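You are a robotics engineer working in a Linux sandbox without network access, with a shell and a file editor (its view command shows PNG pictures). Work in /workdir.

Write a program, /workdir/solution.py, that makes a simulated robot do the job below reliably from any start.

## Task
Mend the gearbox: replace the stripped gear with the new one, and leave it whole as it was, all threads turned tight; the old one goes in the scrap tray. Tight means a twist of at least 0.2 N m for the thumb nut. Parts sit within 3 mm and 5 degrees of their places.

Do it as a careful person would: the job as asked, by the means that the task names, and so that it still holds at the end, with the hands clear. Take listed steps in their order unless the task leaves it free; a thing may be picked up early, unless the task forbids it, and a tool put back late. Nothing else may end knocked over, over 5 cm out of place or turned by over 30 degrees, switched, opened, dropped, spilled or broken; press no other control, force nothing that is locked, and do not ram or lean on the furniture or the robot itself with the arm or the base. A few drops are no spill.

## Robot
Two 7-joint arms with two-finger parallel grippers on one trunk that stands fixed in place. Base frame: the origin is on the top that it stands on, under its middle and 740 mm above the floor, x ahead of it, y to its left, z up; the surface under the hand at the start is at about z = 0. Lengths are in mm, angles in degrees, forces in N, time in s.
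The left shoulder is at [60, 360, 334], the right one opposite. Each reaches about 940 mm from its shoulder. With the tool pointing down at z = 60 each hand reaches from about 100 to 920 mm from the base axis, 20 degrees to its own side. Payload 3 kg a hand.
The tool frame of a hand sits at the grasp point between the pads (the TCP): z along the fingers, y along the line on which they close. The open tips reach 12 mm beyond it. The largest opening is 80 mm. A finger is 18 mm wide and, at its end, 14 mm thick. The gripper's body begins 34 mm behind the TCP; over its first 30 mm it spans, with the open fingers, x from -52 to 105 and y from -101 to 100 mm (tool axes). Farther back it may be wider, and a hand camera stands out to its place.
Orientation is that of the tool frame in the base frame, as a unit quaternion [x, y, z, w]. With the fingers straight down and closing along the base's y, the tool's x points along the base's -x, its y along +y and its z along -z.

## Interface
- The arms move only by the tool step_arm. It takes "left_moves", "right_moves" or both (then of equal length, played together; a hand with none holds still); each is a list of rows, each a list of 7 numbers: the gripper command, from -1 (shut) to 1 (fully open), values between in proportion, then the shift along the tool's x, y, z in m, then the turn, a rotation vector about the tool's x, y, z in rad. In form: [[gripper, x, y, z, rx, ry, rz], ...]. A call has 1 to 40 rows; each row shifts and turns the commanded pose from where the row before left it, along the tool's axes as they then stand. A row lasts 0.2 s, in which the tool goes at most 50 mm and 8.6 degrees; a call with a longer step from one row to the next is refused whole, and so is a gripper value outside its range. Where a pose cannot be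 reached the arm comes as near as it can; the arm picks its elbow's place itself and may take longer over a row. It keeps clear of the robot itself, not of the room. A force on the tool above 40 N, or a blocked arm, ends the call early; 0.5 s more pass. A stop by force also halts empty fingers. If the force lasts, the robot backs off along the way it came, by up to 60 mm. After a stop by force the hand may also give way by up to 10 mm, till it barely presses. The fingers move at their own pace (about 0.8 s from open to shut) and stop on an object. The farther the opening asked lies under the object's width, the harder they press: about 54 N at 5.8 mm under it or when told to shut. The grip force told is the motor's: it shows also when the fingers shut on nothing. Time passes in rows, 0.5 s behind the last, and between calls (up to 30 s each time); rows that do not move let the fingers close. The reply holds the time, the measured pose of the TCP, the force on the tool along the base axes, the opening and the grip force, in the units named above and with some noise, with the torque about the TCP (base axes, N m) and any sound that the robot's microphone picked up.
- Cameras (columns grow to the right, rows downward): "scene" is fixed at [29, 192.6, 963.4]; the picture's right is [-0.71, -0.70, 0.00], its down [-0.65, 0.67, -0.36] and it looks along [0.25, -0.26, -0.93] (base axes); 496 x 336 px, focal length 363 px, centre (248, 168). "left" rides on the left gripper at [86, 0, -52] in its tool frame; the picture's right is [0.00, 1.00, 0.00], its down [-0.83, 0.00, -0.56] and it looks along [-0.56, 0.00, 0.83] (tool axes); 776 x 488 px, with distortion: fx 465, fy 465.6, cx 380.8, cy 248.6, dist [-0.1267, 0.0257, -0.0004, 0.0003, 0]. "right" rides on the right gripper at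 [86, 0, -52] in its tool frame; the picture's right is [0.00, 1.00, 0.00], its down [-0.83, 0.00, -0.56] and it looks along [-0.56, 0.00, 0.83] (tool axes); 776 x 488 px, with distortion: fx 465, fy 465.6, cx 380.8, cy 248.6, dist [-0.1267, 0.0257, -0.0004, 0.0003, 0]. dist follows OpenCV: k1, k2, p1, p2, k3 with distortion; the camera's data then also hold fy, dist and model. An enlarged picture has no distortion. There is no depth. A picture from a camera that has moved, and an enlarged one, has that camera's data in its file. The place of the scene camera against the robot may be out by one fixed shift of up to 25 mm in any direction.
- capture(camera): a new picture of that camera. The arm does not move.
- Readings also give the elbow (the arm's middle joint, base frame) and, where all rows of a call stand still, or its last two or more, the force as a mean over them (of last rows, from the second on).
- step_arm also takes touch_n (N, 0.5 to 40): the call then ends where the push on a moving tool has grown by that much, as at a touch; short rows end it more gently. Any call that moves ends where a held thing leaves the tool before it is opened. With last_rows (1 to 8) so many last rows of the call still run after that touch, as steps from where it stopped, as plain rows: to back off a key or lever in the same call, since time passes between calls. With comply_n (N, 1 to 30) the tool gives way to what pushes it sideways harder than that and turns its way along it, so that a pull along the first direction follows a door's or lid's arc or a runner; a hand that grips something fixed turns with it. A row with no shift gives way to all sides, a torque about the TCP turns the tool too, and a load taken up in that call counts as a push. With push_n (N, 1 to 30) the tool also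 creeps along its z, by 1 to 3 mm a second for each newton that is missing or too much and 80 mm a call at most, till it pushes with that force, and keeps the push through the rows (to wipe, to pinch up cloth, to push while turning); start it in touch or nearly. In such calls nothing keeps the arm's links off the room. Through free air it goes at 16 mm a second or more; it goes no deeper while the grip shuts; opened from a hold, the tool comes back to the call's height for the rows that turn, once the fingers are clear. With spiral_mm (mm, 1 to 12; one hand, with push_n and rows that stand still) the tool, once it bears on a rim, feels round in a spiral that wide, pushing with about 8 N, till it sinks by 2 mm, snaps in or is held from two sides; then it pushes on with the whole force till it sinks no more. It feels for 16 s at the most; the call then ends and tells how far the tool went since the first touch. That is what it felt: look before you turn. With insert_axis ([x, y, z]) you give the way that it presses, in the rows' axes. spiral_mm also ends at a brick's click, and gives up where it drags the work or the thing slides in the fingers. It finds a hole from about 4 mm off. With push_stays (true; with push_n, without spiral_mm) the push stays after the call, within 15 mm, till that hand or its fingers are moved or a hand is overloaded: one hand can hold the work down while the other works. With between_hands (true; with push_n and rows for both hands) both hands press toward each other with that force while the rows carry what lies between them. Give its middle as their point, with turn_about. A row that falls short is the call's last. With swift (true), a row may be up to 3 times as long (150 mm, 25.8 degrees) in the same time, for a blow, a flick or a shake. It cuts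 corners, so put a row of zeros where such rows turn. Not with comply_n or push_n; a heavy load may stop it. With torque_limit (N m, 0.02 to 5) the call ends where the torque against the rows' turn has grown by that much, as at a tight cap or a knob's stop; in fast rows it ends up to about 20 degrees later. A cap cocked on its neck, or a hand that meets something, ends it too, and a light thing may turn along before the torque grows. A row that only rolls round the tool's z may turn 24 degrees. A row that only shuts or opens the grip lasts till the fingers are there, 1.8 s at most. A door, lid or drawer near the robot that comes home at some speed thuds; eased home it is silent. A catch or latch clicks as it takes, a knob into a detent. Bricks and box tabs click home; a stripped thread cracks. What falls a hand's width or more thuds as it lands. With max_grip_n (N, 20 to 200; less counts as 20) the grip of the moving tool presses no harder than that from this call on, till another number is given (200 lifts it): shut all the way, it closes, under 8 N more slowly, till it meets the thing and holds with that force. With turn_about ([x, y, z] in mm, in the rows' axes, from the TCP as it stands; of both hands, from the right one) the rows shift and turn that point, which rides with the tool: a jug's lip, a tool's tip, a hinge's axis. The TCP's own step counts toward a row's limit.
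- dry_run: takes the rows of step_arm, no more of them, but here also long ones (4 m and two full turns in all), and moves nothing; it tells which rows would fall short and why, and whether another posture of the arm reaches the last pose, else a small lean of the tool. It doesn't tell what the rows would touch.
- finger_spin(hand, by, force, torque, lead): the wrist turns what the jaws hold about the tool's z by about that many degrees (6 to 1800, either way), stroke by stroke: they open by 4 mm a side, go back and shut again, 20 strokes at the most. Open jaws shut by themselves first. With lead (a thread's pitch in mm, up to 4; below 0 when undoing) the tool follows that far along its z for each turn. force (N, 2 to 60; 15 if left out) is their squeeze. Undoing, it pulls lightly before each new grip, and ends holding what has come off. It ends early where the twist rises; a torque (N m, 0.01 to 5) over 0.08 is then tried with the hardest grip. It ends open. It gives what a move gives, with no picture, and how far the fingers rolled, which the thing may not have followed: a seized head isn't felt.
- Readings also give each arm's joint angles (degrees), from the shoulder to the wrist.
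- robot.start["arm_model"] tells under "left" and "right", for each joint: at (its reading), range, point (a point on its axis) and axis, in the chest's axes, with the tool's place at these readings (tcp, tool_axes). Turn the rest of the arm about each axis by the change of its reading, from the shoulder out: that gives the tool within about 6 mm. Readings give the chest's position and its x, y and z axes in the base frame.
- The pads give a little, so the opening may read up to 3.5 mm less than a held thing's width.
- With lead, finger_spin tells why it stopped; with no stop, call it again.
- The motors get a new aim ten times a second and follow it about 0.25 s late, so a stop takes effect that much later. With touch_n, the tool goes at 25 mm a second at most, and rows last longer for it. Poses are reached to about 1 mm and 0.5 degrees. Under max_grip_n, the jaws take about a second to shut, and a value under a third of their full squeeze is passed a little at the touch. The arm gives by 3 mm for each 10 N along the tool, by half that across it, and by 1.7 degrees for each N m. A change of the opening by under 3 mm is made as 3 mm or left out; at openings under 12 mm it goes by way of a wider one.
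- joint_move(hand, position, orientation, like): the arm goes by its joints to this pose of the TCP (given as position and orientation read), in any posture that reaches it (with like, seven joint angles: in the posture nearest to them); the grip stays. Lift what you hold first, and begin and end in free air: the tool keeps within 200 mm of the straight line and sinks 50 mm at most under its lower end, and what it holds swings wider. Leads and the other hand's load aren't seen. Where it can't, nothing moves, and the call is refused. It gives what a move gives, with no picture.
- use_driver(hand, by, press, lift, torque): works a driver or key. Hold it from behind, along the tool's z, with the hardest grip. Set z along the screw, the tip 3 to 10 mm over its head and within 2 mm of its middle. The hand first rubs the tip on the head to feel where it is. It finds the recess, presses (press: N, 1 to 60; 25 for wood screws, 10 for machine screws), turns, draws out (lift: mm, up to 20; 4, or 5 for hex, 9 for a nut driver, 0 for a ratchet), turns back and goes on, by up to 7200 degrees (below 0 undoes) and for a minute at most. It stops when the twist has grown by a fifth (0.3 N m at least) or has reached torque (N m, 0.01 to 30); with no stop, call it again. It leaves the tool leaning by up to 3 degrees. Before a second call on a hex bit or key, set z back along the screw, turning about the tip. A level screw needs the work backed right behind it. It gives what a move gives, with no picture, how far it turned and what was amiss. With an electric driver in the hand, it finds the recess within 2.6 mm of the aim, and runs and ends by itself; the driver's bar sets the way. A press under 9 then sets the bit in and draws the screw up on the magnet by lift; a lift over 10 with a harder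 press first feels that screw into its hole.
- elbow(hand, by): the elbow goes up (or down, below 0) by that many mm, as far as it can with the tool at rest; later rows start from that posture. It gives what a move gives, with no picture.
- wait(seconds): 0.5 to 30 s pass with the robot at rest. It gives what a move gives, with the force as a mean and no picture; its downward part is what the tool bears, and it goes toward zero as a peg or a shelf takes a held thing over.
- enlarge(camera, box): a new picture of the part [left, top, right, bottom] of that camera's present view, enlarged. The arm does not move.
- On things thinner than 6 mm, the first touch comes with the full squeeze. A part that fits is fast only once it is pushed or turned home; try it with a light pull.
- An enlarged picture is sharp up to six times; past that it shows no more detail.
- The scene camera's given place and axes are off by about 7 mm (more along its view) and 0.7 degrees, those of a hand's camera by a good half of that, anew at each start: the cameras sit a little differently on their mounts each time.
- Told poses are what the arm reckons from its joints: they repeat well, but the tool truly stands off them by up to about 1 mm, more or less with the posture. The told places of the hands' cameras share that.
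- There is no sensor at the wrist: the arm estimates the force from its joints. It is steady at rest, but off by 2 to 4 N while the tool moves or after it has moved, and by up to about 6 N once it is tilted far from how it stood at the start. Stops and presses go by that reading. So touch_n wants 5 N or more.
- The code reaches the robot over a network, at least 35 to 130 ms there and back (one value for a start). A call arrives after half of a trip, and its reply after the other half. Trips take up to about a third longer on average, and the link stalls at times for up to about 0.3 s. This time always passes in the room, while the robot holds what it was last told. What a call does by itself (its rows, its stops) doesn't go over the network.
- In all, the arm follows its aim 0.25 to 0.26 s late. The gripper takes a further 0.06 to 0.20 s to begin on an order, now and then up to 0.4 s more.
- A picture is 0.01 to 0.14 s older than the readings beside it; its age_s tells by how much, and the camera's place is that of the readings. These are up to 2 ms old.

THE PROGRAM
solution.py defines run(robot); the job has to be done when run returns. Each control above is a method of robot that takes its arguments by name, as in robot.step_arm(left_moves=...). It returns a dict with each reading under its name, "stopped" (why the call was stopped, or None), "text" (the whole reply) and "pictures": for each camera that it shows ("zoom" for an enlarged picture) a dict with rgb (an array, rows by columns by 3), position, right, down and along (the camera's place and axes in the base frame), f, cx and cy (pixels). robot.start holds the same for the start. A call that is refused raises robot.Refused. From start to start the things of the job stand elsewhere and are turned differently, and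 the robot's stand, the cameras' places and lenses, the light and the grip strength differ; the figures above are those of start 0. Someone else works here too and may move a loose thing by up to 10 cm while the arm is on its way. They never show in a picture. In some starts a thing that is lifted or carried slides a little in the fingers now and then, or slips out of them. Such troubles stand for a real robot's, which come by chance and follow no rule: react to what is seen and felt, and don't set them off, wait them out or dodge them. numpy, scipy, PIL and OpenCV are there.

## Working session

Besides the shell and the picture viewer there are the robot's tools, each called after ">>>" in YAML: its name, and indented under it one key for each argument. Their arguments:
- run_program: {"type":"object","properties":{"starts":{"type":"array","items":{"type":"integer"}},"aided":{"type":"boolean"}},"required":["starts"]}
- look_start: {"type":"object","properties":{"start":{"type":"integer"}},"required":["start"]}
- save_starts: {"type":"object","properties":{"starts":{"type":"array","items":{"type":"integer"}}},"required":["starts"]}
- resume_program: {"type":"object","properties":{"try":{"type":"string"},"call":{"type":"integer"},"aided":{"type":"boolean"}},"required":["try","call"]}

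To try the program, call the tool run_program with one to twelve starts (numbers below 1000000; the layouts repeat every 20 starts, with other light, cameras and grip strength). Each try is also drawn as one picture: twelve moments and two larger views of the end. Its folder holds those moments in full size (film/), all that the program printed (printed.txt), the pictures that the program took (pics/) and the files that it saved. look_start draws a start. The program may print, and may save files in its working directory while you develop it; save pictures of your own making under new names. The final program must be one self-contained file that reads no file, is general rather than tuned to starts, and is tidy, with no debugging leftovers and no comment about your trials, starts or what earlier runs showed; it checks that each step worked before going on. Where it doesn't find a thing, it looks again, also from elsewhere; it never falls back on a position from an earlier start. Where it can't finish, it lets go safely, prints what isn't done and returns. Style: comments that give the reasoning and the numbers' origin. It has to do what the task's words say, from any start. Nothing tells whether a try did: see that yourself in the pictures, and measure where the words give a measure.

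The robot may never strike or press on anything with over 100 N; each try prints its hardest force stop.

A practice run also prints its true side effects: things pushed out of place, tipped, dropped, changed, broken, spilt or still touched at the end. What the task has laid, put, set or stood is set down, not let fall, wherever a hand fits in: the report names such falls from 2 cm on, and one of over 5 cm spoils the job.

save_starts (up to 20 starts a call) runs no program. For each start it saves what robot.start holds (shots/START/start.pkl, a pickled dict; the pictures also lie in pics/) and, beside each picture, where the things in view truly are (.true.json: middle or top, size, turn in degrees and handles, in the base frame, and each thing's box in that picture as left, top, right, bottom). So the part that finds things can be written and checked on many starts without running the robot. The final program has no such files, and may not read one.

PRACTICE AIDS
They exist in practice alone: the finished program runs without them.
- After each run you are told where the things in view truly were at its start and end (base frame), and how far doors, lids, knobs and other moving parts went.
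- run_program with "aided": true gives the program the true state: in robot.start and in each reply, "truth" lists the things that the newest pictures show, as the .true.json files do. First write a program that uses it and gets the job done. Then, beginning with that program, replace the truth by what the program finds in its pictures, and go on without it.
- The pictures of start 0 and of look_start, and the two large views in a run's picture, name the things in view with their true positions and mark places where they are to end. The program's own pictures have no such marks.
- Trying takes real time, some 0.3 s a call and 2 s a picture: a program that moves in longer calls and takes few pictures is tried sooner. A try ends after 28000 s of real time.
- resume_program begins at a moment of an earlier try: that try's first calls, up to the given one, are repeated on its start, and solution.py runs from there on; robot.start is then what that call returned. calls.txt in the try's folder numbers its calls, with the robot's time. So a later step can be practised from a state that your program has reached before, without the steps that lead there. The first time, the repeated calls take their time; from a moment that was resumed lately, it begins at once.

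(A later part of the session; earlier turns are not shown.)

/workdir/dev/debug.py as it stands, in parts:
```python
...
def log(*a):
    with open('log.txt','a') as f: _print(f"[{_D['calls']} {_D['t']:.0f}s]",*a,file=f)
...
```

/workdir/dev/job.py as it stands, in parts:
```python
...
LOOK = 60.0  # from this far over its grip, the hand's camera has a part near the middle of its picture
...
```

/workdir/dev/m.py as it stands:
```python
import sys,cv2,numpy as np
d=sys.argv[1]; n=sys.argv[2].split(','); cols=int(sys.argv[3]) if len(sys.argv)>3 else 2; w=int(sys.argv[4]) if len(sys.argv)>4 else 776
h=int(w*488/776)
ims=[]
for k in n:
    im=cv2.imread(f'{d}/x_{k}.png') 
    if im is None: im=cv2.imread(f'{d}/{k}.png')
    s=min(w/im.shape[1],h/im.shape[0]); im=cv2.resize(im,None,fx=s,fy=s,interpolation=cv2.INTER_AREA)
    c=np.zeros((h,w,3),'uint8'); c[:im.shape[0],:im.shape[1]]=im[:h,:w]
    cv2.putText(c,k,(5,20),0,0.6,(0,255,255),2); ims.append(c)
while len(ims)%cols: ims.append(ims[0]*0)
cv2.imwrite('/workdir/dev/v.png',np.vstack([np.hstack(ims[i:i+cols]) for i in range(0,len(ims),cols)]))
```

```bash
cd /workdir/runs; f=035_start12/log.txt; n=$(grep -n "DROP new" $f | cut -d: -f1); sed -n "$((n-6)),$((n+42))p" $f | cut -c1-200; echo; f=035_start1/log.txt; n=$(grep -n "cannot get" $f | head -1| cut -d: -f1); sed -n "$((n-22)),$((n+14))p" $f | cut -c1-200
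```

```text
[267 620s] PICK_UP new gear
[268 621s]    l n=1 {'max_grip_n': 40} [ 438.  -243.8   41.2] yaw -98.8 tilt 15.8 w 17.0 F [2.0, 0.0, -0.2] T 0.07 j [ 43  64  23  63 -16  71 -36] ely 121 
[269 623s]    l n=6 {'touch_n': 10} [ 437.5 -243.6   60.5] yaw -98.8 tilt 15.8 w 17.0 F [1.5, 0.2, -0.8] T -0.05 j [ 42  62  23  64 -16  73 -35] ely 125 
[269 623s] SLIDE_ON new gear
[270 625s]    l n=7  [ 393.3 -172.7   88.5] yaw -92.7 tilt 11.5 w 37.0 F [0.6, 0.0, -0.3] T -0.06 j [ 36  41  24  99 -15  55 -27] ely 179 
[271 627s]    l n=1  [ 393.3 -172.7   88.3] yaw -92.7 tilt 11.5 w 0.0 F [0.6, 0.0, -0.3] T -0.06 j [ 36  41  24  99 -15  55 -27] ely 179 
[271 627s] PRINT DROP new gear [ 393. -173.   88.]
[272 628s]    l n=2  [ 393.3 -172.7   88.3] yaw -92.7 tilt 11.5 w 0.0 F [0.7, 0.1, -0.3] T -0.06 j [ 36  41  24  99 -15  55 -27] ely 179 
[272 628s] PRINT the new gear slipped out of the fingers
[272 628s] BACK_OFF
[273 629s]    l n=1  [ 393.3 -172.7   88.3] yaw -92.7 tilt 11.5 w 26.9 F [0.6, 0.0, -0.2] T -0.07 j [ 36  41  24  99 -15  55 -27] ely 179 
[274 631s]    l n=7  [ 396.5 -175.6  141.3] yaw -92.7 tilt 11.5 w 26.9 F [-0.8, 0.8, 0.9] T -0.02 j [ 34  36  26  98 -13  60 -28] ely 190 
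[274 631s] REFIT new gear
[274 631s] SEARCH new gear
[275 635s]    l n=16  [348.3   0.6 409.3] yaw 0.1 tilt 29.9 w 26.9 F [0.8, -0.7, -1.8] T -0.05 j [ 22  -5  20 111  21  96  39] ely 315 
[276 635s] LOOK 46
[276 635s]   find new gear True at [ 479. -255.   17.] err [1.3 0.4 1. ] yaw -6.2 tilt 130.7/130   10.6s [0.76,0.32,0.3,0.33,0.76,0.22,0.34,0.27,0.31,0.35,0.4,0.33,0.32,0.24,0.26,0.24,0.32,0.16,0.25,0
[276 635s]     grasp [ 488. -260.   29.] yaw -44 tilt 20 askew 150 w 55 body 22.0 tips 4.6
[277 649s] TEXT left hand out of reach, approached as far as the arm can: row 12 (row 12: the arm is stretched; short by 4.0 mm and 0.0 degrees)
[277 649s]    l n=15  [ 493.6 -243.   118.7] yaw -40.3 tilt 20.8 w 64.1 F [1.8, -0.4, 0.6] T 0.07 j [46 75 18 27 -6 95 14] ely 108 
[277 649s] PRINT the left hand cannot get there
[277 649s] BACK_OFF
[278 650s] TEXT left hand out of reach, approached as far as the arm can: row 2 (row 2: the arm is stretched; short by 8.0 mm and 0.0 degrees)
[278 650s]    l n=4  [ 493.4 -242.3  124.6] yaw -40.3 tilt 20.8 w 64.1 F [1.0, -0.5, 0.0] T -0.05 j [46 76 18 25 -6 97 14] ely 106 
[278 650s] PRINT the left hand cannot get there
[278 650s] BACK_OFF
[279 651s] TEXT left hand out of reach, approached as far as the arm can: row 2 (row 2: the arm is stretched; short by 8.0 mm and 0.0 degrees)
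[279 651s]    l n=4  [ 494.6 -240.8  130.7] yaw -40.3 tilt 20.9 w 64.1 F [1.3, -1.1, 0.5] T -0.01 j [46 74 16 28 -4 96 13] ely 109 
[279 651s] PRINT the left hand cannot get there
[279 651s] BACK_OFF
[280 652s] TEXT left hand out of reach, approached as far as the arm can: row 2 (row 2: the arm is stretched; short by 8.0 mm and 0.0 degrees)
[280 652s]    l n=4  [ 495.3 -240.1  136.9] yaw -40.3 tilt 20.8 w 64.1 F [2.0, 0.1, 0.1] T 0.02 j [47 75 16 25 -4 98 13] ely 107 
[280 652s] PRINT the left hand cannot get there
[280 652s] BACK_OFF
[281 653s] TEXT left hand out of reach, approached as far as the arm can: row 2 (row 2: the arm is stretched; short by 8.0 mm and 0.0 degrees)
[281 653s]    l n=4  [ 496.8 -239.1  143. ] yaw -40.3 tilt 20.8 w 64.1 F [1.6, 0.2, 0.4] T -0.01 j [47 73 15 28 -2 97 13] ely 109 
[281 653s] PRINT the left hand cannot get there
[281 653s] BACK_OFF
[281 653s] REFIT new gear
[281 653s]     grasp [ 488. -260.   29.] yaw -52 tilt 23 askew 150 w 55 body 19.0 tips 3.0
[282 654s] TEXT left hand out of reach, approached as far as the arm can: row 2 (row 2: the arm is stretched; short by 29.0 mm and 6.0 degrees)
[282 654s]    l n=5  [ 496.7 -240.2  139.1] yaw -40.8 tilt 20.7 w 64.1 F [1.6, -0.1, 0.6] T -0.01 j [47 74 14 26 -2 98 12] ely 108 
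[282 654s] PRINT the left hand cannot get there
[282 654s] BACK_OFF
[283 655s] TEXT left hand out of reach, approached as far as the arm can: row 2 (row 2: the arm is stretched; short by 8.0 mm and 0.0 degrees)
[283 655s]    l n=4  [ 497.5 -238.9  145.5] yaw -40.8 tilt 20.7 w 64.1 F [1.1, -0.6, -0.2] T 0.01 j [47 75 14 24 -2 99 12] ely 107 
[283 655s] PRINT the left hand cannot get there
[283 655s] BACK_OFF
[283 655s] REFIT new gear

[247 610s]    r n=1  [285.3 114.6  99.1] yaw -29.0 tilt 0.5 w 21.1 F [-3.1, 1.1, 0.8] T 0.21 j [ 40  21  23 132 -17  30 106] ely -216 
[248 613s]    r n=11 {'touch_n': 6} [284.8 113.5  80.7] yaw -28.9 tilt 0.5 w 21.1 F [-0.7, -0.1, -2.8] T 0.1 j [ 42  24  21 131 -19  28 107] ely -207 STOP stopped in row 11 (right hand): the force on 
[248 613s]   -> feel_down 0.08
[248 613s]   -> slide_on 0.08
[249 614s]    r n=1  [284.8 113.5  80.6] yaw -28.9 tilt 0.5 w 31.0 F [-1.1, -0.5, -3.2] T 0.11 j [ 42  24  21 131 -19  28 107] ely -207 
[250 616s]    r n=4  [284.8 113.1 140.9] yaw -28.9 tilt 0.5 w 31.0 F [-3.1, 0.7, 0.2] T 0.02 j [ 38  15  26 132 -12  35 102] ely -236 
[251 616s] LOOK 51
[251 616s]   see_box gearbox True at [284. 112.  39.] err [-0.4  0.7 -0.2] yaw -0.7 tilt 0.4/0   0.6s [0.74,red0.72,new0.79,blu0.65,gre0.65,cov0.78]
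[251 616s]   see_fitted cover True at [284. 112.  70.] err [-0.1  0.6 -0.2] yaw -0.7 tilt 0.4/0 h 0.0  0.0s [0.79]
[251 616s] SCREW_ON thumb nut
[251 616s]     grasp [197. 252.  15.] yaw 150 tilt 1 askew 0 w 24 body 20.0 tips 3.1
[252 623s]    r n=31  [195.9 254.   75.7] yaw 150.1 tilt 1.3 w 34.1 F [-0.6, 1.5, -0.2] T 0.05 j [ 39  46  42 106 -43  46 -46] ely -148 
[253 623s] LOOK 52
[253 623s]   see_loose thumb nut True at [228. 188.   8.] err [-0.6 -0.   0.7] yaw -0.0 tilt 1.7/0   1.3s [0.06,0.05,0.07,0.07,0.06,thu0.79]
[253 623s]     grasp [226. 190.  18.] yaw 130 tilt 19 askew 18 w 24 body 5.0 tips 3.1
[253 623s] PRINT the thumb nut has moved
[253 623s] BACK_OFF
[254 627s]    r n=8  [195.7 253.8 141.1] yaw 150.0 tilt 1.3 w 34.1 F [-0.5, 0.6, -2.5] T 0.03 j [ 35  39  47 107 -38  51 -49] ely -170 
[254 627s] SCREW_ON thumb nut
[254 627s]     grasp [226. 189.  18.] yaw 150 tilt 19 askew 18 w 24 body 5.0 tips 3.2
[255 629s] TEXT right hand out of reach, approached as far as the arm can: row 4 (row 4: the arm would meet the other arm; short by 27.0 mm and 6.0 degrees)
[255 629s]    r n=6  [204.  216.   94.2] yaw 149.8 tilt 13.4 w 34.1 F [-3.7, -0.1, 0.3] T 0.28 j [ 42  38  39 112 -48  52 -40] ely -158 
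[255 629s] PRINT the right hand cannot get there
[255 629s] BACK_OFF
[256 630s] TEXT right hand out of reach, approached as far as the arm can: row 1 (row 1: the arm would meet the other arm; short by 5.0 mm and 0.0 degrees)
[256 630s]    r n=6  [204.1 216.2  96. ] yaw 149.9 tilt 13.4 w 34.1 F [-3.8, 0.1, 0.7] T 0.21 j [ 42  38  39 112 -47  52 -40] ely -159 
[256 630s] PRINT the right hand cannot get there
[256 630s] BACK_OFF
[257 631s] TEXT right hand out of reach, approached as far as the arm can: row 1 (row 1: the arm would meet the other arm; short by 7.0 mm and 0.0 degrees)
[257 631s]    r n=6  [204.1 216.1  95.9] yaw 149.9 tilt 13.4 w 34.1 F [-3.8, 0.2, 0.7] T 0.21 j [ 42  38  39 112 -47  52 -40] ely -159 
[257 631s] PRINT the right hand cannot get there
[257 631s] BACK_OFF
[258 632s] TEXT right hand out of reach, approached as far as the arm can: row 1 (row 1: the arm would meet the other arm; short by 7.0 mm and 0.0 degrees)
[258 632s]    r n=6  [204.1 216.1  95.9] yaw 149.9 tilt 13.4 w 34.1 F [-3.9, 0.2, 0.8] T 0.21 j [ 42  38  39 112 -47  52 -40] ely -159 
[258 632s] PRINT the right hand cannot get there
[258 632s] BACK_OFF
[259 632s] TEXT right hand out of reach, approached as far as the arm can: row 1 (row 1: the arm would meet the other arm; short by 7.0 mm and 0.0 degrees)
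```

```bash
cd /workdir/runs; for s in 3 11 10 5 12; do echo == $s; f=035_start$s/log.txt; n=$(grep -n "DROP cover" $f | cut -d: -f1); sed -n "$n,\$p" $f | grep -E "LOOK|cover (True|False)|PRINT" | sed -e 's/^\[[0-9]* [0-9]*s\]//' | cut -c1-150 | paste -sd' ' | sed -e 's/ LOOK/\nLOOK/g' | tr -s ' ' | cut -c1-190| head -$([ $s = 12 ] && echo 6 || echo 14); done
```

```text
== 3
 PRINT DROP cover [209. 45. 75.] PRINT the cover slipped out of the fingers 
LOOK 22 find cover False 9.9s [0.35,0.34,0.4,0.4,0.37,0.37,0.0,0.0,0.38,0.38] 
LOOK 23 find cover False 8.0s [0.41,0.43,0.33,0.36,0.32,0.32,0.0,0.0,0.34,0.35] 
LOOK 24 find cover True at [350. 46. 10.] err [138.1 1.4 -0.5] yaw -179.2 tilt 0.8/0 8.2s [0.0,0.0,0.27,0.28,0.33,0.34,0.77,0.87,0.27,0.39] 
LOOK 25 see_loose cover True at [357. 53. 11.] err [145.2 8.3 0.9] yaw 3.9 tilt 5.2/0 1.0s [0.0,0.87] 
LOOK 26 see_loose cover False at [357. 53. 11.] err [145.2 8.3 0.9] yaw 3.9 tilt 5.2/0 5.7s [0.35,0.31,cov0.41] 
LOOK 27 find cover False at [357. 53. 11.] err [145.2 8.3 0.9] yaw 3.9 tilt 5.2/0 9.7s [0.45,0.45,0.48,0.48,0.35,0.37,0.0,0.0,0.32,0.3] 
LOOK 28 find cover False at [357. 53. 11.] err [145.2 8.3 0.9] yaw 3.9 tilt 5.2/0 8.1s [0.34,0.34,0.35,0.4,0.0,0.0,0.32,0.34,0.35,0.35] 
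LOOK 29 find cover True at [350. 46. 10.] err [137.6 1.2 -0.5] yaw 0.8 tilt 0.4/0 8.0s [0.0,0.0,0.28,0.18,0.28,0.22,0.86,0.86,0.33,0.4] PRINT the cover was not in its place 
LOOK 30 see_loose cover True at [362. 39. 10.] err [150.3 -6.1 -0.5] yaw -179.4 tilt 2.7/0 6.5s [0.0,0.08,cov0.88] 
LOOK 31 see_loose cover True at [364. 32. 9.] err [152.4 -13.2 -1.2] yaw 1.3 tilt 2.1/0 1.3s [0.75,0.78] 
LOOK 32 see_loose cover True at [363. 43. 7.] err [150.6 -2.2 -3.2] yaw -178.7 tilt 1.3/0 1.2s [0.78,0.89] 
LOOK 33 see_loose cover True at [372. 1. 10.] err [159.6 -44. -0.4] yaw -178.8 tilt 1.2/0 6.4s [0.63,0.6,cov0.86] PRINT the cover has moved 
LOOK 34 see_loose cover True at [366. 29. 10.] err [153.8 -15.7 -0.5] yaw -179.2 tilt 5.4/0 6.4s [0.0,0.09,cov0.88] PRINT the cover has moved 
== 11
 PRINT DROP cover [367. 30. 74.] PRINT the cover slipped out of the fingers 
LOOK 23 find cover False 10.7s [0.38,0.38,0.48,0.48,0.3,0.33,0.52,0.52,0.33,0.33] 
LOOK 24 find cover True at [272. 20. 9.] err [-93.3 -8.5 -0.5] yaw 11.5 tilt 0.3/0 8.8s [0.32,0.44,0.9,0.9,0.89,0.89,0.77,0.77,0.32,0.33] 
LOOK 25 see_loose cover False at [272. 20. 9.] err [-93.3 -8.5 -0.5] yaw 11.5 tilt 0.3/0 6.4s [0.32,0.17,cov0.41] 
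LOOK 26 find cover False at [272. 20. 9.] err [-93.3 -8.5 -0.5] yaw 11.5 tilt 0.3/0 10.5s [0.41,0.41,0.47,0.47,0.55,0.55,0.35,0.35,0.36,0.38] 
LOOK 27 find cover True at [279. 45. 10.] err [-86.3 16.6 -0.5] yaw 11.6 tilt 0.6/0 8.8s [0.33,0.44,0.87,0.87,0.78,0.78,0.77,0.77,0.35,0.36] PRINT the cover was not in its place 
LOOK 28 see_loose cover False at [279. 45. 10.] err [-86.3 16.6 -0.5] yaw 11.6 tilt 0.6/0 6.2s [0.31,0.23,cov0.5] 
LOOK 29 find cover True at [273. 27. 9.] err [-91.5 -1.1 -0.5] yaw -168.5 tilt 2.1/0 10.8s [0.43,0.43,0.33,0.33,0.94,0.94,0.46,0.46,0.37,0.36] PRINT the cover was not in its place 
LOOK 30 see_loose cover True at [301. 62. 10.] err [-63.6 33.7 -0.5] yaw -169.8 tilt 9.4/0 6.7s [0.0,0.0,cov0.75] PRINT the cover has moved 
LOOK 31 see_loose cover False at [301. 62. 10.] err [-63.6 33.7 -0.5] yaw -169.8 tilt 9.4/0 6.0s [0.19,0.14,cov0.53] 
LOOK 32 find cover True at [278. 44. 9.] err [-86.7 16.1 -0.6] yaw -168.4 tilt 1.2/0 8.8s [0.35,0.37,0.84,0.84,0.45,0.45,0.73,0.73,0.35,0.34] PRINT the cover was not in its place 
LOOK 33 see_loose cover True at [302. 44. 9.] err [-63.4 16.1 -0.6] yaw 11.5 tilt 1.1/0 7.4s [0.0,0.06,cov0.61] 
LOOK 34 see_loose cover True at [285. 42. 10.] err [-80.4 13.8 -0.4] yaw 11.6 tilt 0.2/0 7.5s [0.48,0.47,cov0.83] 
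LOOK 35 see_loose cover False at [285. 42. 10.] err [-80.4 13.8 -0.4] yaw 11.6 tilt 0.2/0 6.8s [0.0,0.11,cov0.62] 
== 10
 PRINT DROP cover [219. 179. 102.] PRINT the cover slipped out of the fingers 
LOOK 42 find cover False 10.4s [0.39,0.39,0.36,0.38,0.28,0.33,0.0,0.0,0.34,0.33] 
LOOK 43 find cover False 8.8s [0.37,0.37,0.35,0.36,0.0,0.0,0.28,0.31,0.33,0.33] 
LOOK 44 find cover True at [335. 52. 9.] err [ 134.1 -149.1 -0.5] yaw 64.6 tilt 1.7/0 8.9s [0.93,0.93,0.0,0.0,0.41,0.41,0.39,0.45,0.35,0.3] 
LOOK 45 see_loose cover True at [333. 44. 9.] err [ 132. -156.7 -0.7] yaw 64.5 tilt 3.4/0 1.2s [0.52,0.39] 
LOOK 46 see_loose cover True at [332. 47. 10.] err [ 130.7 -154.2 -0.4] yaw 62.1 tilt 13.1/0 1.2s [0.75,0.34] 
LOOK 47 see_loose cover True at [333. 37. 10.] err [ 132.2 -163.9 -0.3] yaw -115.1 tilt 6.8/0 6.8s [0.21,0.11,cov0.54] 
LOOK 48 see_loose cover True at [336. 69. 9.] err [ 134.5 -132.4 -0.7] yaw 65.2 tilt 3.3/0 7.7s [0.0,0.26,cov0.52] PRINT the cover has moved 
LOOK 49 see_loose cover True at [335. 51. 9.] err [ 134.2 -149.9 -0.7] yaw -114.4 tilt 2.2/0 7.2s [0.3,0.34,cov0.52] 
LOOK 50 see_loose cover True at [332. 23. 9.] err [ 130.7 -178.4 -0.9] yaw 63.8 tilt 1.0/0 6.9s [0.18,0.16,cov0.56] PRINT the cover has moved 
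LOOK 51 see_loose cover False at [332. 23. 9.] err [ 130.7 -178.4 -0.9] yaw 63.8 tilt 1.0/0 6.7s [0.0,0.18,cov0.35] 
LOOK 52 find cover True at [273. 57. 10.] err [ 72. -144. -0.5] yaw -115.5 tilt 0.0/0 9.3s [0.36,0.36,0.34,0.36,0.83,0.83,0.29,0.29,0.33,0.32] PRINT the cover was not in its place 
LOOK 53 see_loose cover True at [256. 56. 9.] err [ 55. -145.1 -0.6] yaw -115.2 tilt 6.1/0 6.3s [0.0,0.14,cov0.9] 
LOOK 54 see_loose cover True at [261. 56. 7.] err [ 60.2 -145.1 -2.6] yaw 64.6 tilt 0.2/0 1.2s [0.81,0.85] 
== 5
 PRINT DROP cover [272. -67. 107.] PRINT the cover slipped out of the fingers 
LOOK 43 find cover True at [267. -9. 10.] err [28.4 79.7 -0.4] yaw -1.6 tilt 1.1/0 10.7s [0.32,0.32,0.3,0.35,0.32,0.4,0.82,0.82,0.33,0.34] 
LOOK 44 see_loose cover False at [267. -9. 10.] err [28.4 79.7 -0.4] yaw -1.6 tilt 1.1/0 7.4s [0.0,0.16,cov0.46] 
LOOK 45 find cover False at [267. -9. 10.] err [28.4 79.7 -0.4] yaw -1.6 tilt 1.1/0 10.6s [0.35,0.35,0.45,0.45,0.31,0.38,0.0,0.5,0.34,0.38] 
LOOK 46 find cover True at [334. -25. 9.] err [95. 63.9 -0.5] yaw -1.6 tilt 0.3/0 9.3s [0.38,0.38,0.35,0.35,0.32,0.33,0.9,0.9,0.33,0.34] PRINT the cover was not in its place 
LOOK 47 see_loose cover True at [348. 11. 9.] err [109.2 100.2 -1. ] yaw -1.7 tilt 10.0/0 7.2s [0.0,0.08,cov0.79] PRINT the cover has moved 
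LOOK 48 see_loose cover True at [344. 5. 6.] err [104.9 94.3 -4. ] yaw -1.7 tilt 0.2/0 1.2s [0.73,0.61] 
LOOK 49 see_loose cover True at [340. 5. 6.] err [100.9 94.3 -3.9] yaw -1.9 tilt 0.2/0 1.3s [0.72,0.72] 
LOOK 50 see_loose cover True at [341. 7. 6.] err [101.6 95.8 -4.2] yaw -1.7 tilt 0.3/0 1.1s [0.61,0.6] PRINT the fingers met something on their way down 
LOOK 51 see_loose cover False at [341. 7. 6.] err [101.6 95.8 -4.2] yaw -1.7 tilt 0.3/0 1.6s [0.44,0.38,cov0.0] 
LOOK 52 find cover False at [341. 7. 6.] err [101.6 95.8 -4.2] yaw -1.7 tilt 0.3/0 9.2s [0.43,0.44,0.3,0.36,0.0,0.0,0.29,0.27,0.34,0.33] 
LOOK 53 find cover False at [341. 7. 6.] err [101.6 95.8 -4.2] yaw -1.7 tilt 0.3/0 8.7s [0.37,0.4,0.32,0.29,0.37,0.38,0.0,0.0,0.29,0.28] 
LOOK 54 find cover True at [331. -12. 9.] err [91.8 77.2 -0.5] yaw -1.9 tilt 8.7/0 9.0s [0.0,0.78,0.32,0.32,0.0,0.0,0.36,0.26,0.29,0.3] PRINT the cover was not in its place 
LOOK 55 see_loose cover True at [351. -47. 9.] err [111.8 41.8 -0.7] yaw -1.7 tilt 2.1/0 7.5s [0.0,0.06,cov0.64] PRINT the cover has moved 
== 12
 PRINT DROP cover [254. -88. 110.] PRINT the cover slipped out of the fingers 
LOOK 24 find cover True at [270. -28. 39.] err [17.7 37.7 28.8] yaw -179.7 tilt 9.7/0 10.7s [0.34,0.48,0.27,0.53,0.33,0.45,0.88,0.87,0.32,0.3] 
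LOOK 25 see_loose cover True at [283. -34. 21.] err [30.7 32.4 11.3] yaw -178.7 tilt 6.5/0 1.3s [0.2,0.54] 
LOOK 26 see_loose cover True at [280. -33. 17.] err [27.8 33.3 7.4] yaw -179.7 tilt 0.9/0 1.3s [0.6,0.88] 
LOOK 27 see_loose cover True at [245. -47. 9.] err [-7. 18.8 -0.5] yaw -179.5 tilt 0.3/0 7.3s [0.0,0.57,cov0.84] PRINT the cover has moved 
LOOK 28 see_loose cover True at [264. -46. 9.] err [11.5 20.1 -0.5] yaw 0.4 tilt 0.8/0 7.2s [0.0,0.52,cov0.89] 
```

```bash
cd /workdir/runs; cat > /workdir/dev/tr.sh <<'E'
#!/bin/bash
# tr.sh RUN PATTERN N : condensed trace after a pattern
f=/workdir/runs/$1/log.txt; n=$(grep -n "$2" $f | head -1 | cut -d: -f1); sed -n "$n,\$p" $f | grep -E "LOOK|(True|False)|PRINT|TURN_OVER|SET_DOWN|TEXT|grasp" | grep -v "see_box gearbox True" | sed -e 's/^\[[0-9]* [0-9]*s\]//' | cut -c1-${4:-130} | paste -sd' ' | sed -e 's/ LOOK/\nLOOK/g' | tr -s ' ' | head -$3
E
chmod +x /workdir/dev/tr.sh; /workdir/dev/tr.sh 035_start13 "DROP thumb" 18; echo; /workdir/dev/tr.sh 035_start13 "DROP strip" 6; echo; /workdir/dev/tr.sh 035_start0 "DROP thumb" 8; echo;  /workdir/dev/tr.sh 035_start0 "DROP blue" 6; echo; /workdir/dev/tr.sh 035_start5 "DROP new" 6; sed -n 186,304p /workdir/dev/core.py; sed -n 388,421p /workdir/dev/core.py
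```

```text
 PRINT DROP thumb nut [425. 138. 104.] PRINT the thumb nut slipped out of the fingers 
LOOK 50 find thumb nut True at [414. 194. 13.] err [-0.7 -0.8 3.1] yaw -0.0 tilt 79.5/44 1.3s [0.58,0.57,0.58,0.63,0.42,0.49,0.38,0 grasp [415. 190. 19.] yaw 101 tilt 14 askew 66 w 24 body -3.0 tips 4.3 
LOOK 51 see_loose thumb nut False at [414. 194. 13.] err [-0.7 -0.8 3.1] yaw -0.0 tilt 79.5/44 1.5s [0.24,0.0,0.42,0.36,0.0,thu0.49 
LOOK 52 find thumb nut True at [414. 194. 14.] err [-0.7 -1. 3.7] yaw 0.0 tilt 78.9/44 1.3s [0.53,0.5,0.53,0.63,0.41,0.46,0.45,0.6 PRINT the thumb nut was not in its place grasp [415. 190. 20.] yaw 102 tilt 13 askew 66 w 24 body -4.0 tips 4.3 
LOOK 53 see_loose thumb nut False at [414. 194. 14.] err [-0.7 -1. 3.7] yaw 0.0 tilt 78.9/44 1.6s [0.27,0.43,0.52,0.43,0.48,thu0.4 
LOOK 54 find thumb nut True at [414. 194. 14.] err [-1.1 -1.2 3.5] yaw -0.0 tilt 79.4/44 1.2s [0.55,0.52,0.55,0.59,0.43,0.44,0.48,0 PRINT the thumb nut was not in its place grasp [415. 189. 22.] yaw 102 tilt 13 askew 66 w 24 body -3.0 tips 3.9 
LOOK 55 see_loose thumb nut False at [414. 194. 14.] err [-1.1 -1.2 3.5] yaw -0.0 tilt 79.4/44 1.5s [0.25,0.52,0.52,0.36,0.46,thu0. 
LOOK 56 find thumb nut True at [415. 195. 13.] err [-0.3 0.1 2.7] yaw 0.0 tilt 81.3/44 1.3s [0.55,0.55,0.58,0.62,0.42,0.38,0.39,0. PRINT the thumb nut was not in its place grasp [415. 192. 18.] yaw 85 tilt 9 askew 72 w 24 body -2.0 tips 4.4 
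LOOK 57 see_loose thumb nut False at [415. 195. 13.] err [-0.3 0.1 2.7] yaw 0.0 tilt 81.3/44 1.5s [0.27,0.22,0.72,0.35,0.36,thu0.6 
LOOK 58 find thumb nut True at [416. 195. 13.] err [1.3 0.3 2.5] yaw 0.0 tilt 81.2/44 1.3s [0.54,0.6,0.6,0.64,0.49,0.3,0.41,0.41,0.4 PRINT the thumb nut was not in its place grasp [416. 192. 18.] yaw 84 tilt 9 askew 72 w 24 body -2.0 tips 4.4 
LOOK 59 see_loose thumb nut False at [416. 195. 13.] err [1.3 0.3 2.5] yaw 0.0 tilt 81.2/44 1.5s [0.24,0.26,0.66,0.34,0.33,thu0.59] 
LOOK 60 find thumb nut True at [415. 196. 13.] err [0.4 0.6 2.8] yaw -0.0 tilt 82.0/44 1.3s [0.43,0.58,0.6,0.59,0.4,0.41,0.4,0.43,0. PRINT the thumb nut was not in its place grasp [415. 192. 19.] yaw -98 tilt 10 askew 72 w 24 body -0.0 tips 4.4 
LOOK 61 see_loose thumb nut True at [415. 195. 10.] err [-0.1 -0.3 0.4] yaw 0.0 tilt 44.4/44 0.3s [0.26,0.56,0.85,0.39,0.42] grasp [412. 199. 20.] yaw 128 tilt 26 askew 18 w 24 body 9.0 tips 2.9 
LOOK 62 see_loose thumb nut True at [414. 195. 11.] err [-0.6 -0.1 0.8] yaw -0.0 tilt 44.6/44 0.3s [0.83,0.39,0.84,0.31,0.27] grasp [412. 200. 20.] yaw 131 tilt 27 askew 18 w 24 body 11.0 tips 1.8 
LOOK 63 see_held thumb nut True at [427. 139. 96.] err [ 0.7 -0. 0.9] yaw -0.0 tilt 0.4/1 [ -3. 0.4 -18.2 -3.1 17.2 -19.4] 0.1 grasp [426. 139. 86.] yaw -159 tilt 0 askew 0 w 24 body 20.0 tips 3.9 
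LOOK 64 see_fitted thumb nut True at [425. 138. 78.] err [ 0. -1.2 0.4] yaw -0.0 tilt 0.3/0 h 6.5 0.0s [0.77] grasp [425. 138. 86.] yaw -149 tilt 0 askew 0 w 24 body 20.0 tips 3.9 grasp [425. 138. 80.] yaw -169 tilt 0 askew 0 w 24 body 22.0 tips 3.0 
LOOK 65 see_fitted thumb nut True at [426. 138. 72.] err [ 0.1 -0. 0.2] yaw 0.0 tilt 0.4/0 h 0.0 0.0s [0.75] grasp [426. 138. 80.] yaw -169 tilt 0 askew 0 w 24 body 21.0 tips 3.0 
LOOK 66 see_fitted thumb nut True at [426. 139. 71.] err [ 0.1 0.9 -0.5] yaw -0.0 tilt 0.5/0 h 0.0 0.0s [0.74] grasp [252. 28. 17.] yaw 100 tilt 1 askew 0 w 24 body 21.0 tips 3.9 

 PRINT DROP stripped gear [384. 117. 124.] PRINT the stripped gear slipped out of the fingers 
LOOK 31 find stripped gear True at [345. 80. 17.] err [ 2.5 -5. 1.9] yaw -9.0 tilt 130.0/130 7.7s [0.32,0.33,0.27,0.32,0.74,0.4,0 grasp [333. 74. 30.] yaw -162 tilt 38 askew 168 w 55 body 14.0 tips 1.1 
LOOK 32 see_loose stripped gear True at [343. 82. 17.] err [ 1.2 -3.1 1.7] yaw -8.6 tilt 129.8/130 2.5s [0.78,0.19,0.16,0.18,0.78, grasp [331. 76. 30.] yaw -162 tilt 38 askew 168 w 55 body 13.0 tips 2.8 TURN_OVER stripped gear 
LOOK 33 see_held stripped gear True at [343. 82. 36.] err [ 1.1 -3.2 1.3] yaw -7.4 tilt 129.8/130 [ 0.6 1.2 -4.4 177.4 -16. -1 
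LOOK 34 see_held stripped gear True at [380. -0. 232.] err [ 2.8 -1.4 -0.1] yaw -0.5 tilt 1.0/1 [ -0.7 -0.1 -33.2 0.3 0.8 99.5] SET_DOWN stripped gear 
LOOK 35 see_loose stripped gear True at [491. 265. 15.] err [-1.3 -2.6 0.5] yaw -0.1 tilt 0.3/0 2.1s [0.81,0.81,0.31,0.23,0.19,0.17 grasp [491. 266. 33.] yaw 160 tilt 0 askew 0 w 18 body 18.0 tips 2.0 

 PRINT DROP thumb nut [256. 143. 91.] PRINT the thumb nut slipped out of the fingers 
LOOK 45 find thumb nut True at [236. 151. 6.] err [-2.4 -0.6 -0.7] yaw 0.0 tilt 5.9/0 1.2s [0.61,0.92,0.79,0.64,0.61,0.38,0.47,0.53 grasp [237. 152. 17.] yaw -10 tilt 6 askew 0 w 24 body 8.0 tips 2.4 
LOOK 46 see_loose thumb nut True at [237. 152. 7.] err [-0.8 -0.4 0.1] yaw -0.0 tilt 0.8/0 0.4s [0.86,0.86,0.49,0.43,0.37] grasp [233. 152. 17.] yaw -180 tilt 29 askew 30 w 24 body 16.0 tips 1.7 
LOOK 47 see_loose thumb nut True at [236. 152. 6.] err [-1.5 -0.4 -1. ] yaw 0.0 tilt 9.6/0 0.3s [0.9,0.9,0.9,0.29,0.64] grasp [237. 153. 17.] yaw -14 tilt 6 askew 6 w 24 body 7.0 tips 1.5 
LOOK 48 see_loose thumb nut True at [226. 202. 8.] err [-1.6 -0.7 0.9] yaw -0.0 tilt 1.7/0 1.2s [0.06,0.06,0.34,0.15,0.09,thu0.78] grasp [227. 202. 16.] yaw 170 tilt 2 askew 0 w 24 body 14.0 tips 3.4 PRINT the thumb nut has moved grasp [227. 202. 16.] yaw 90 tilt 2 askew 0 w 24 body 13.0 tips 3.0 
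LOOK 49 see_loose thumb nut True at [227. 202. 8.] err [-0.9 -1.2 0.9] yaw 0.0 tilt 1.8/0 0.4s [0.78,0.77,0.64,0.42,0.48] grasp [227. 201. 16.] yaw 90 tilt 4 askew 6 w 24 body 13.0 tips 3.1 
LOOK 50 see_held thumb nut True at [301. 119. 94.] err [-0.5 -0.1 -0.4] yaw 0.0 tilt 1.4/2 [ -0.1 -0.2 -15.9 -3.6 3.4 -89.5] 0.1s grasp [301. 119. 85.] yaw 114 tilt 1 askew 0 w 24 body 35.0 tips 3.9 
LOOK 51 see_fitted thumb nut True at [301. 118. 77.] err [-1.1 1. -0.6] yaw 0.0 tilt 0.3/0 h 6.6 0.0s [0.76] grasp [301. 118. 85.] yaw 114 tilt 0 askew 0 w 24 body 35.0 tips 3.9 grasp [301. 118. 79.] yaw 114 tilt 0 askew 0 w 24 body 35.0 tips 3.1 

 PRINT DROP blue gear [258. 23. 100.] PRINT the blue gear slipped out of the fingers 
LOOK 26 find blue gear True at [270. 13. 52.] err [ 1.8 -0.4 -3.7] yaw 1.3 tilt 35.9/46 4.7s [0.37,0.0,0.39,0.41,0.4,0.09,0.5,0.37, grasp [262. 13. 63.] yaw -159 tilt 36 askew 0 w 18 body 23.0 tips 3.0 
LOOK 27 see_loose blue gear True at [267. 13. 56.] err [-1.2 -0.1 -0.1] yaw 1.0 tilt 46.3/46 1.5s [0.89,0.23,0.33,0.35,0.29,0.2] grasp [259. 15. 66.] yaw -156 tilt 37 askew 12 w 18 body 28.0 tips 1.1 
LOOK 28 see_loose blue gear True at [266. 13. 56.] err [-1.5 -0.1 0.3] yaw 1.2 tilt 46.3/46 1.4s [0.87,0.29,0.31,0.34,0.37,0.23] grasp [258. 15. 66.] yaw -156 tilt 37 askew 12 w 18 body 29.0 tips 1.1 
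LOOK 29 see_held blue gear True at [267. 13. 77.] err [-0.5 -0.1 0.6] yaw 1.3 tilt 46.4/46 [ -2.2 -0.1 -23.5 -0.8 11.7 -9.6] 0. SET_DOWN blue gear 
LOOK 30 see_loose blue gear True at [197. 113. 10.] err [-1. -0.1 -0. ] yaw 8.2 tilt 0.0/0 1.4s [0.91,0.91,0.67,0.25,0.25,0.18] grasp [293. 39. 62.] yaw 164 tilt 0 askew 0 w 18 body 20.0 tips 2.0 

 PRINT DROP new gear [ 302. -181. 131.] PRINT the new gear slipped out of the fingers 
LOOK 34 find new gear True at [ 304. -204. 22.] err [1.1 2.1 7.3] yaw 0.1 tilt 0.1/0 11.4s [0.77,0.77,0.78,0.37,0.69,0.62,0.45,0.32 grasp [ 304. -206. 43.] yaw -91 tilt 12 askew 12 w 18 body 19.0 tips 3.4 
LOOK 35 see_loose new gear True at [ 304. -206. 15.] err [0.7 0.2 0.4] yaw 0.3 tilt 0.2/0 2.1s [0.8,0.79,0.27,0.22,0.26,0.17] grasp [ 304. -208. 33.] yaw -91 tilt 18 askew 18 w 18 body 21.0 tips 0.8 
LOOK 36 see_loose new gear True at [ 303. -206. 15.] err [0.3 0.2 0.2] yaw 0.2 tilt 0.2/0 2.2s [0.8,0.81,0.38,0.24,0.29,0.17] grasp [ 303. -208. 33.] yaw -89 tilt 18 askew 18 w 18 body 20.0 tips 0.8 
LOOK 37 see_held new gear True at [300. 7. 91.] err [-0.2 -0.4 0.5] yaw -0.1 tilt 0.3/0 [ 7.2 0.1 -32.6 -17.2 -11.9 108.7] 0.3s 
LOOK 38 see_fitted new gear True at [300. 7. 44.] err [-0.4 -0.3 -0.4] yaw -0.2 tilt 0.3/0 h 0.0 0.1s [0.86] grasp [491. 280. 23.] yaw -60 tilt 0 askew 0 w 18 body 31.0 tips 3.0 
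# ---------------------------------------------------------------- pictures

class View:
    """A picture, its lens, and `pose`: the camera's frame (right, down, along) in the base frame."""

    def __init__(self, picture):
        self.rgb = np.ascontiguousarray(picture['rgb'][..., :3])
        self.size = self.rgb.shape[1::-1]
        self.focal = np.array([picture['f'], picture.get('fy', picture['f'])], float)
        self.centre = np.array([picture['cx'], picture['cy']], float)
        self.dist = np.array(picture.get('dist', np.zeros(5)), float)
        self.told = np.eye(4)
        axes = np.array([picture['right'], picture['down'], picture['along']], float).T
        self.told[:3, :3] = Rotation.from_matrix(axes).as_matrix()
        self.told[:3, 3] = picture['position']
        self.pose = self.told
        self.blind = np.zeros(self.rgb.shape[:2], bool)
        self.screens = []  # (solids, frame in the camera) of what stands in the way
        self._maps = {}
        # Colour gradients (x, y) per pixel. The square root evens out edges in shade and in light.
        image = cv2.GaussianBlur(np.sqrt(self.rgb.astype(np.float32) + 6) * 16, (0, 0), 0.8)
        self.slopes = [cv2.Sobel(image, cv2.CV_32F, 1 - k, k, ksize=3, scale=1 / 8) for k in (0, 1)]

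    def lens(self, p):
        """Pixels of points given in the camera's frame."""
        z = np.maximum(p[..., 2], 1.0)
        x, y = np.clip(p[..., 0] / z, -1.6, 1.6), np.clip(p[..., 1] / z, -1.6, 1.6)
        k1, k2, p1, p2, k3 = self.dist
        r = x * x + y * y
        scale = 1 + r * (k1 + r * (k2 + r * k3))
        return np.stack([x * scale + 2 * p1 * x * y + p2 * (r + 2 * x * x),
                         y * scale + p1 * (r + 2 * y * y) + 2 * p2 * x * y], -1) * self.focal + self.centre

    def pixels(self, points):
        return self.lens(apply(inverse(self.pose), points))

    def shows(self, uv, margin=3):
        u, v = np.rint(uv[..., 0]).astype(int), np.rint(uv[..., 1]).astype(int)
        inside = (u >= margin) & (v >= margin) & (u < self.size[0] - margin) & (v < self.size[1] - margin)
        return inside & ~self.blind[np.clip(v, 0, self.size[1] - 1), np.clip(u, 0, self.size[0] - 1)]

    def without(self, bodies, margin=3):
        """This view, blind where these convex bodies (each given by its corners) are."""
        cover = self.blind.astype(np.uint8)
        for corners in bodies:
            hull = cv2.convexHull(np.rint(self.pixels(corners)).astype(np.int32))
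            cv2.fillConvexPoly(cover, hull, 1)
            cv2.polylines(cover, [hull], True, 1, 2 * margin + 1)
        view = copy.copy(self)
        view.blind = cover > 0
        return view

    def behind(self, things):
        """This view, with these things hiding whatever lies behind them."""
        view = copy.copy(self)
        view.screens = [(thing.bulk, inverse(self.pose) @ thing.pose) for thing in things]
        return view

    def in_frame(self, f):
        """This view, with places reckoned in that frame instead of the base's."""
        view = copy.copy(self)
        view.pose = inverse(f) @ self.pose
        return view

    def scale(self, points):
        """Pixels to a millimetre at these points."""
        return self.focal[0] / np.maximum(apply(inverse(self.pose), points)[..., 2], 60)

    def colours(self, points):
        """The shares of red, green and blue at each point."""
        uv = np.clip(np.rint(self.pixels(points)).astype(int), 0, np.array(self.size) - 1)
        rgb = self.rgb[uv[:, 1], uv[:, 0]] + 10.0
        return rgb / rgb.sum(1, keepdims=True)

    def yellowness(self, points):
        """The lesser of the red and green shares, less the blue share."""
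        colours = self.colours(points)
        return colours[:, :2].min(1) - colours[:, 2]

    def edge_strength(self, uv, normal):
        """How much of an edge across `normal` there is at uv (N x K x 2)."""
        uv = uv.astype(np.float32)
        gx, gy = (cv2.remap(g, uv[..., 0], uv[..., 1], cv2.INTER_CUBIC) for g in self.slopes)
        nx, ny = normal[:, 0, None, None], normal[:, 1, None, None]
        return np.linalg.norm(gx * nx + gy * ny, axis=-1) - np.linalg.norm(gy * nx - gx * ny, axis=-1)

    def edge_maps(self, slack):
        """For eight directions: near 1 within `slack` px of an edge across that direction. The local
        mean is taken off, or any busy patch (the leaflet, say) would look like everything."""
        if slack not in self._maps:
            gx, gy = self.slopes
            xx, yy, xy = (gx * gx).sum(-1), (gy * gy).sum(-1), (gx * gy).sum(-1)
            disc = cv2.getStructuringElement(cv2.MORPH_ELLIPSE, (2 * slack + 1,) * 2)
            maps = []
            for a in np.arange(8) * np.pi / 8:
                across = np.maximum(xx * np.cos(a) ** 2 + yy * np.sin(a) ** 2 + xy * np.sin(2 * a), 0)
                g = np.maximum(np.sqrt(across) - 1.5 * np.sqrt(np.maximum(xx + yy - across, 0)) - 0.5, 0)
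                g = cv2.GaussianBlur(cv2.dilate((g / (g + 4)).astype(np.float32), disc), (0, 0), 0.3 + slack / 2)
                maps.append(g - 0.7 * cv2.blur(g, (25 + 6 * slack,) * 2))
            self._maps[slack] = np.array(maps)
        return self._maps[slack]


def likeness(view, rows, frames, slack):
    """Mean edge evidence for the same edge samples at each of many frames (in the camera)."""
    maps, scores = view.edge_maps(slack), []
    frames, rows = np.array(frames, np.float32), rows.astype(np.float32)
    for part in np.array_split(frames, 1 + len(frames) * len(rows) // 150000):
        turn = part[:, :3, :3].transpose(0, 2, 1)
        p = rows[:, :3] @ turn + part[:, None, :3, 3]
        t = rows[:, 3:6] @ turn
        along = t[..., :2] * p[..., 2:] - p[..., :2] * t[..., 2:]
        way = np.rint(np.arctan2(along[..., 0], -along[..., 1]) * 8 / np.pi).astype(int) % 8
        uv = view.lens(p)
        u, v = (np.clip(np.rint(uv[..., k]).astype(int), 0, view.size[k] - 1) for k in (0, 1))
        scores.append((maps[way, v, u] * view.shows(uv)).mean(1))
    return np.concatenate(scores)


    return best(refine(view, group, pose, spread) for pose in poses)


def thinned(rows, count):
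    return rows[np.linspace(0, len(rows) - 1, min(count, len(rows))).astype(int)]


def sweep(view, outline, attitudes, places, step, count):
    """The likeliest few poses of an outline among all these attitudes and places (a `step` apart)."""
    places = places[view.shows(view.pixels(places))]
    if not len(places):
        return []
    camera, rows = inverse(view.pose), thinned(outline.rows, 32)
    slack = int(np.clip(round(0.6 * step * np.median(view.scale(places))), 1, 6))
    scores = np.array([likeness(view, rows, camera @ shifted(attitude, places), slack) for attitude in attitudes])
    found = []
    while len(found) < count and scores.max() > 0:
        a, p = np.unravel_index(scores.argmax(), scores.shape)
        found.append(frame(places[p]) @ attitudes[a])
        scores[:, np.linalg.norm(places - places[p], axis=1) < 20] = 0
    return found


def nearby(view, group, guesses, shifts, count=1):
    """The likeliest few of the guesses, each at the best of the shifts."""
    camera, found = inverse(view.pose), []
    slack = int(np.clip(round(1.1 * view.scale(guesses[0][:3, 3])), 1, 4))  # 1.1 mm
    for guess in guesses:
        rows = edges_in_view(view, group, guess)
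        if len(rows) >= 20:
            poses = shifted(guess, shifts)
            scores = likeness(view, thinned(rows, 160), camera @ poses, slack)
            found.append((scores.max(), poses[scores.argmax()]))
    return [pose for _, pose in sorted(found, key=lambda f: -f[0])[:count]]
```

```bash
cd /workdir/dev; python m.py ../runs/035_start13 v050,v051,v057,v061 2 776 2>/dev/null
```

```text
(no output)
```

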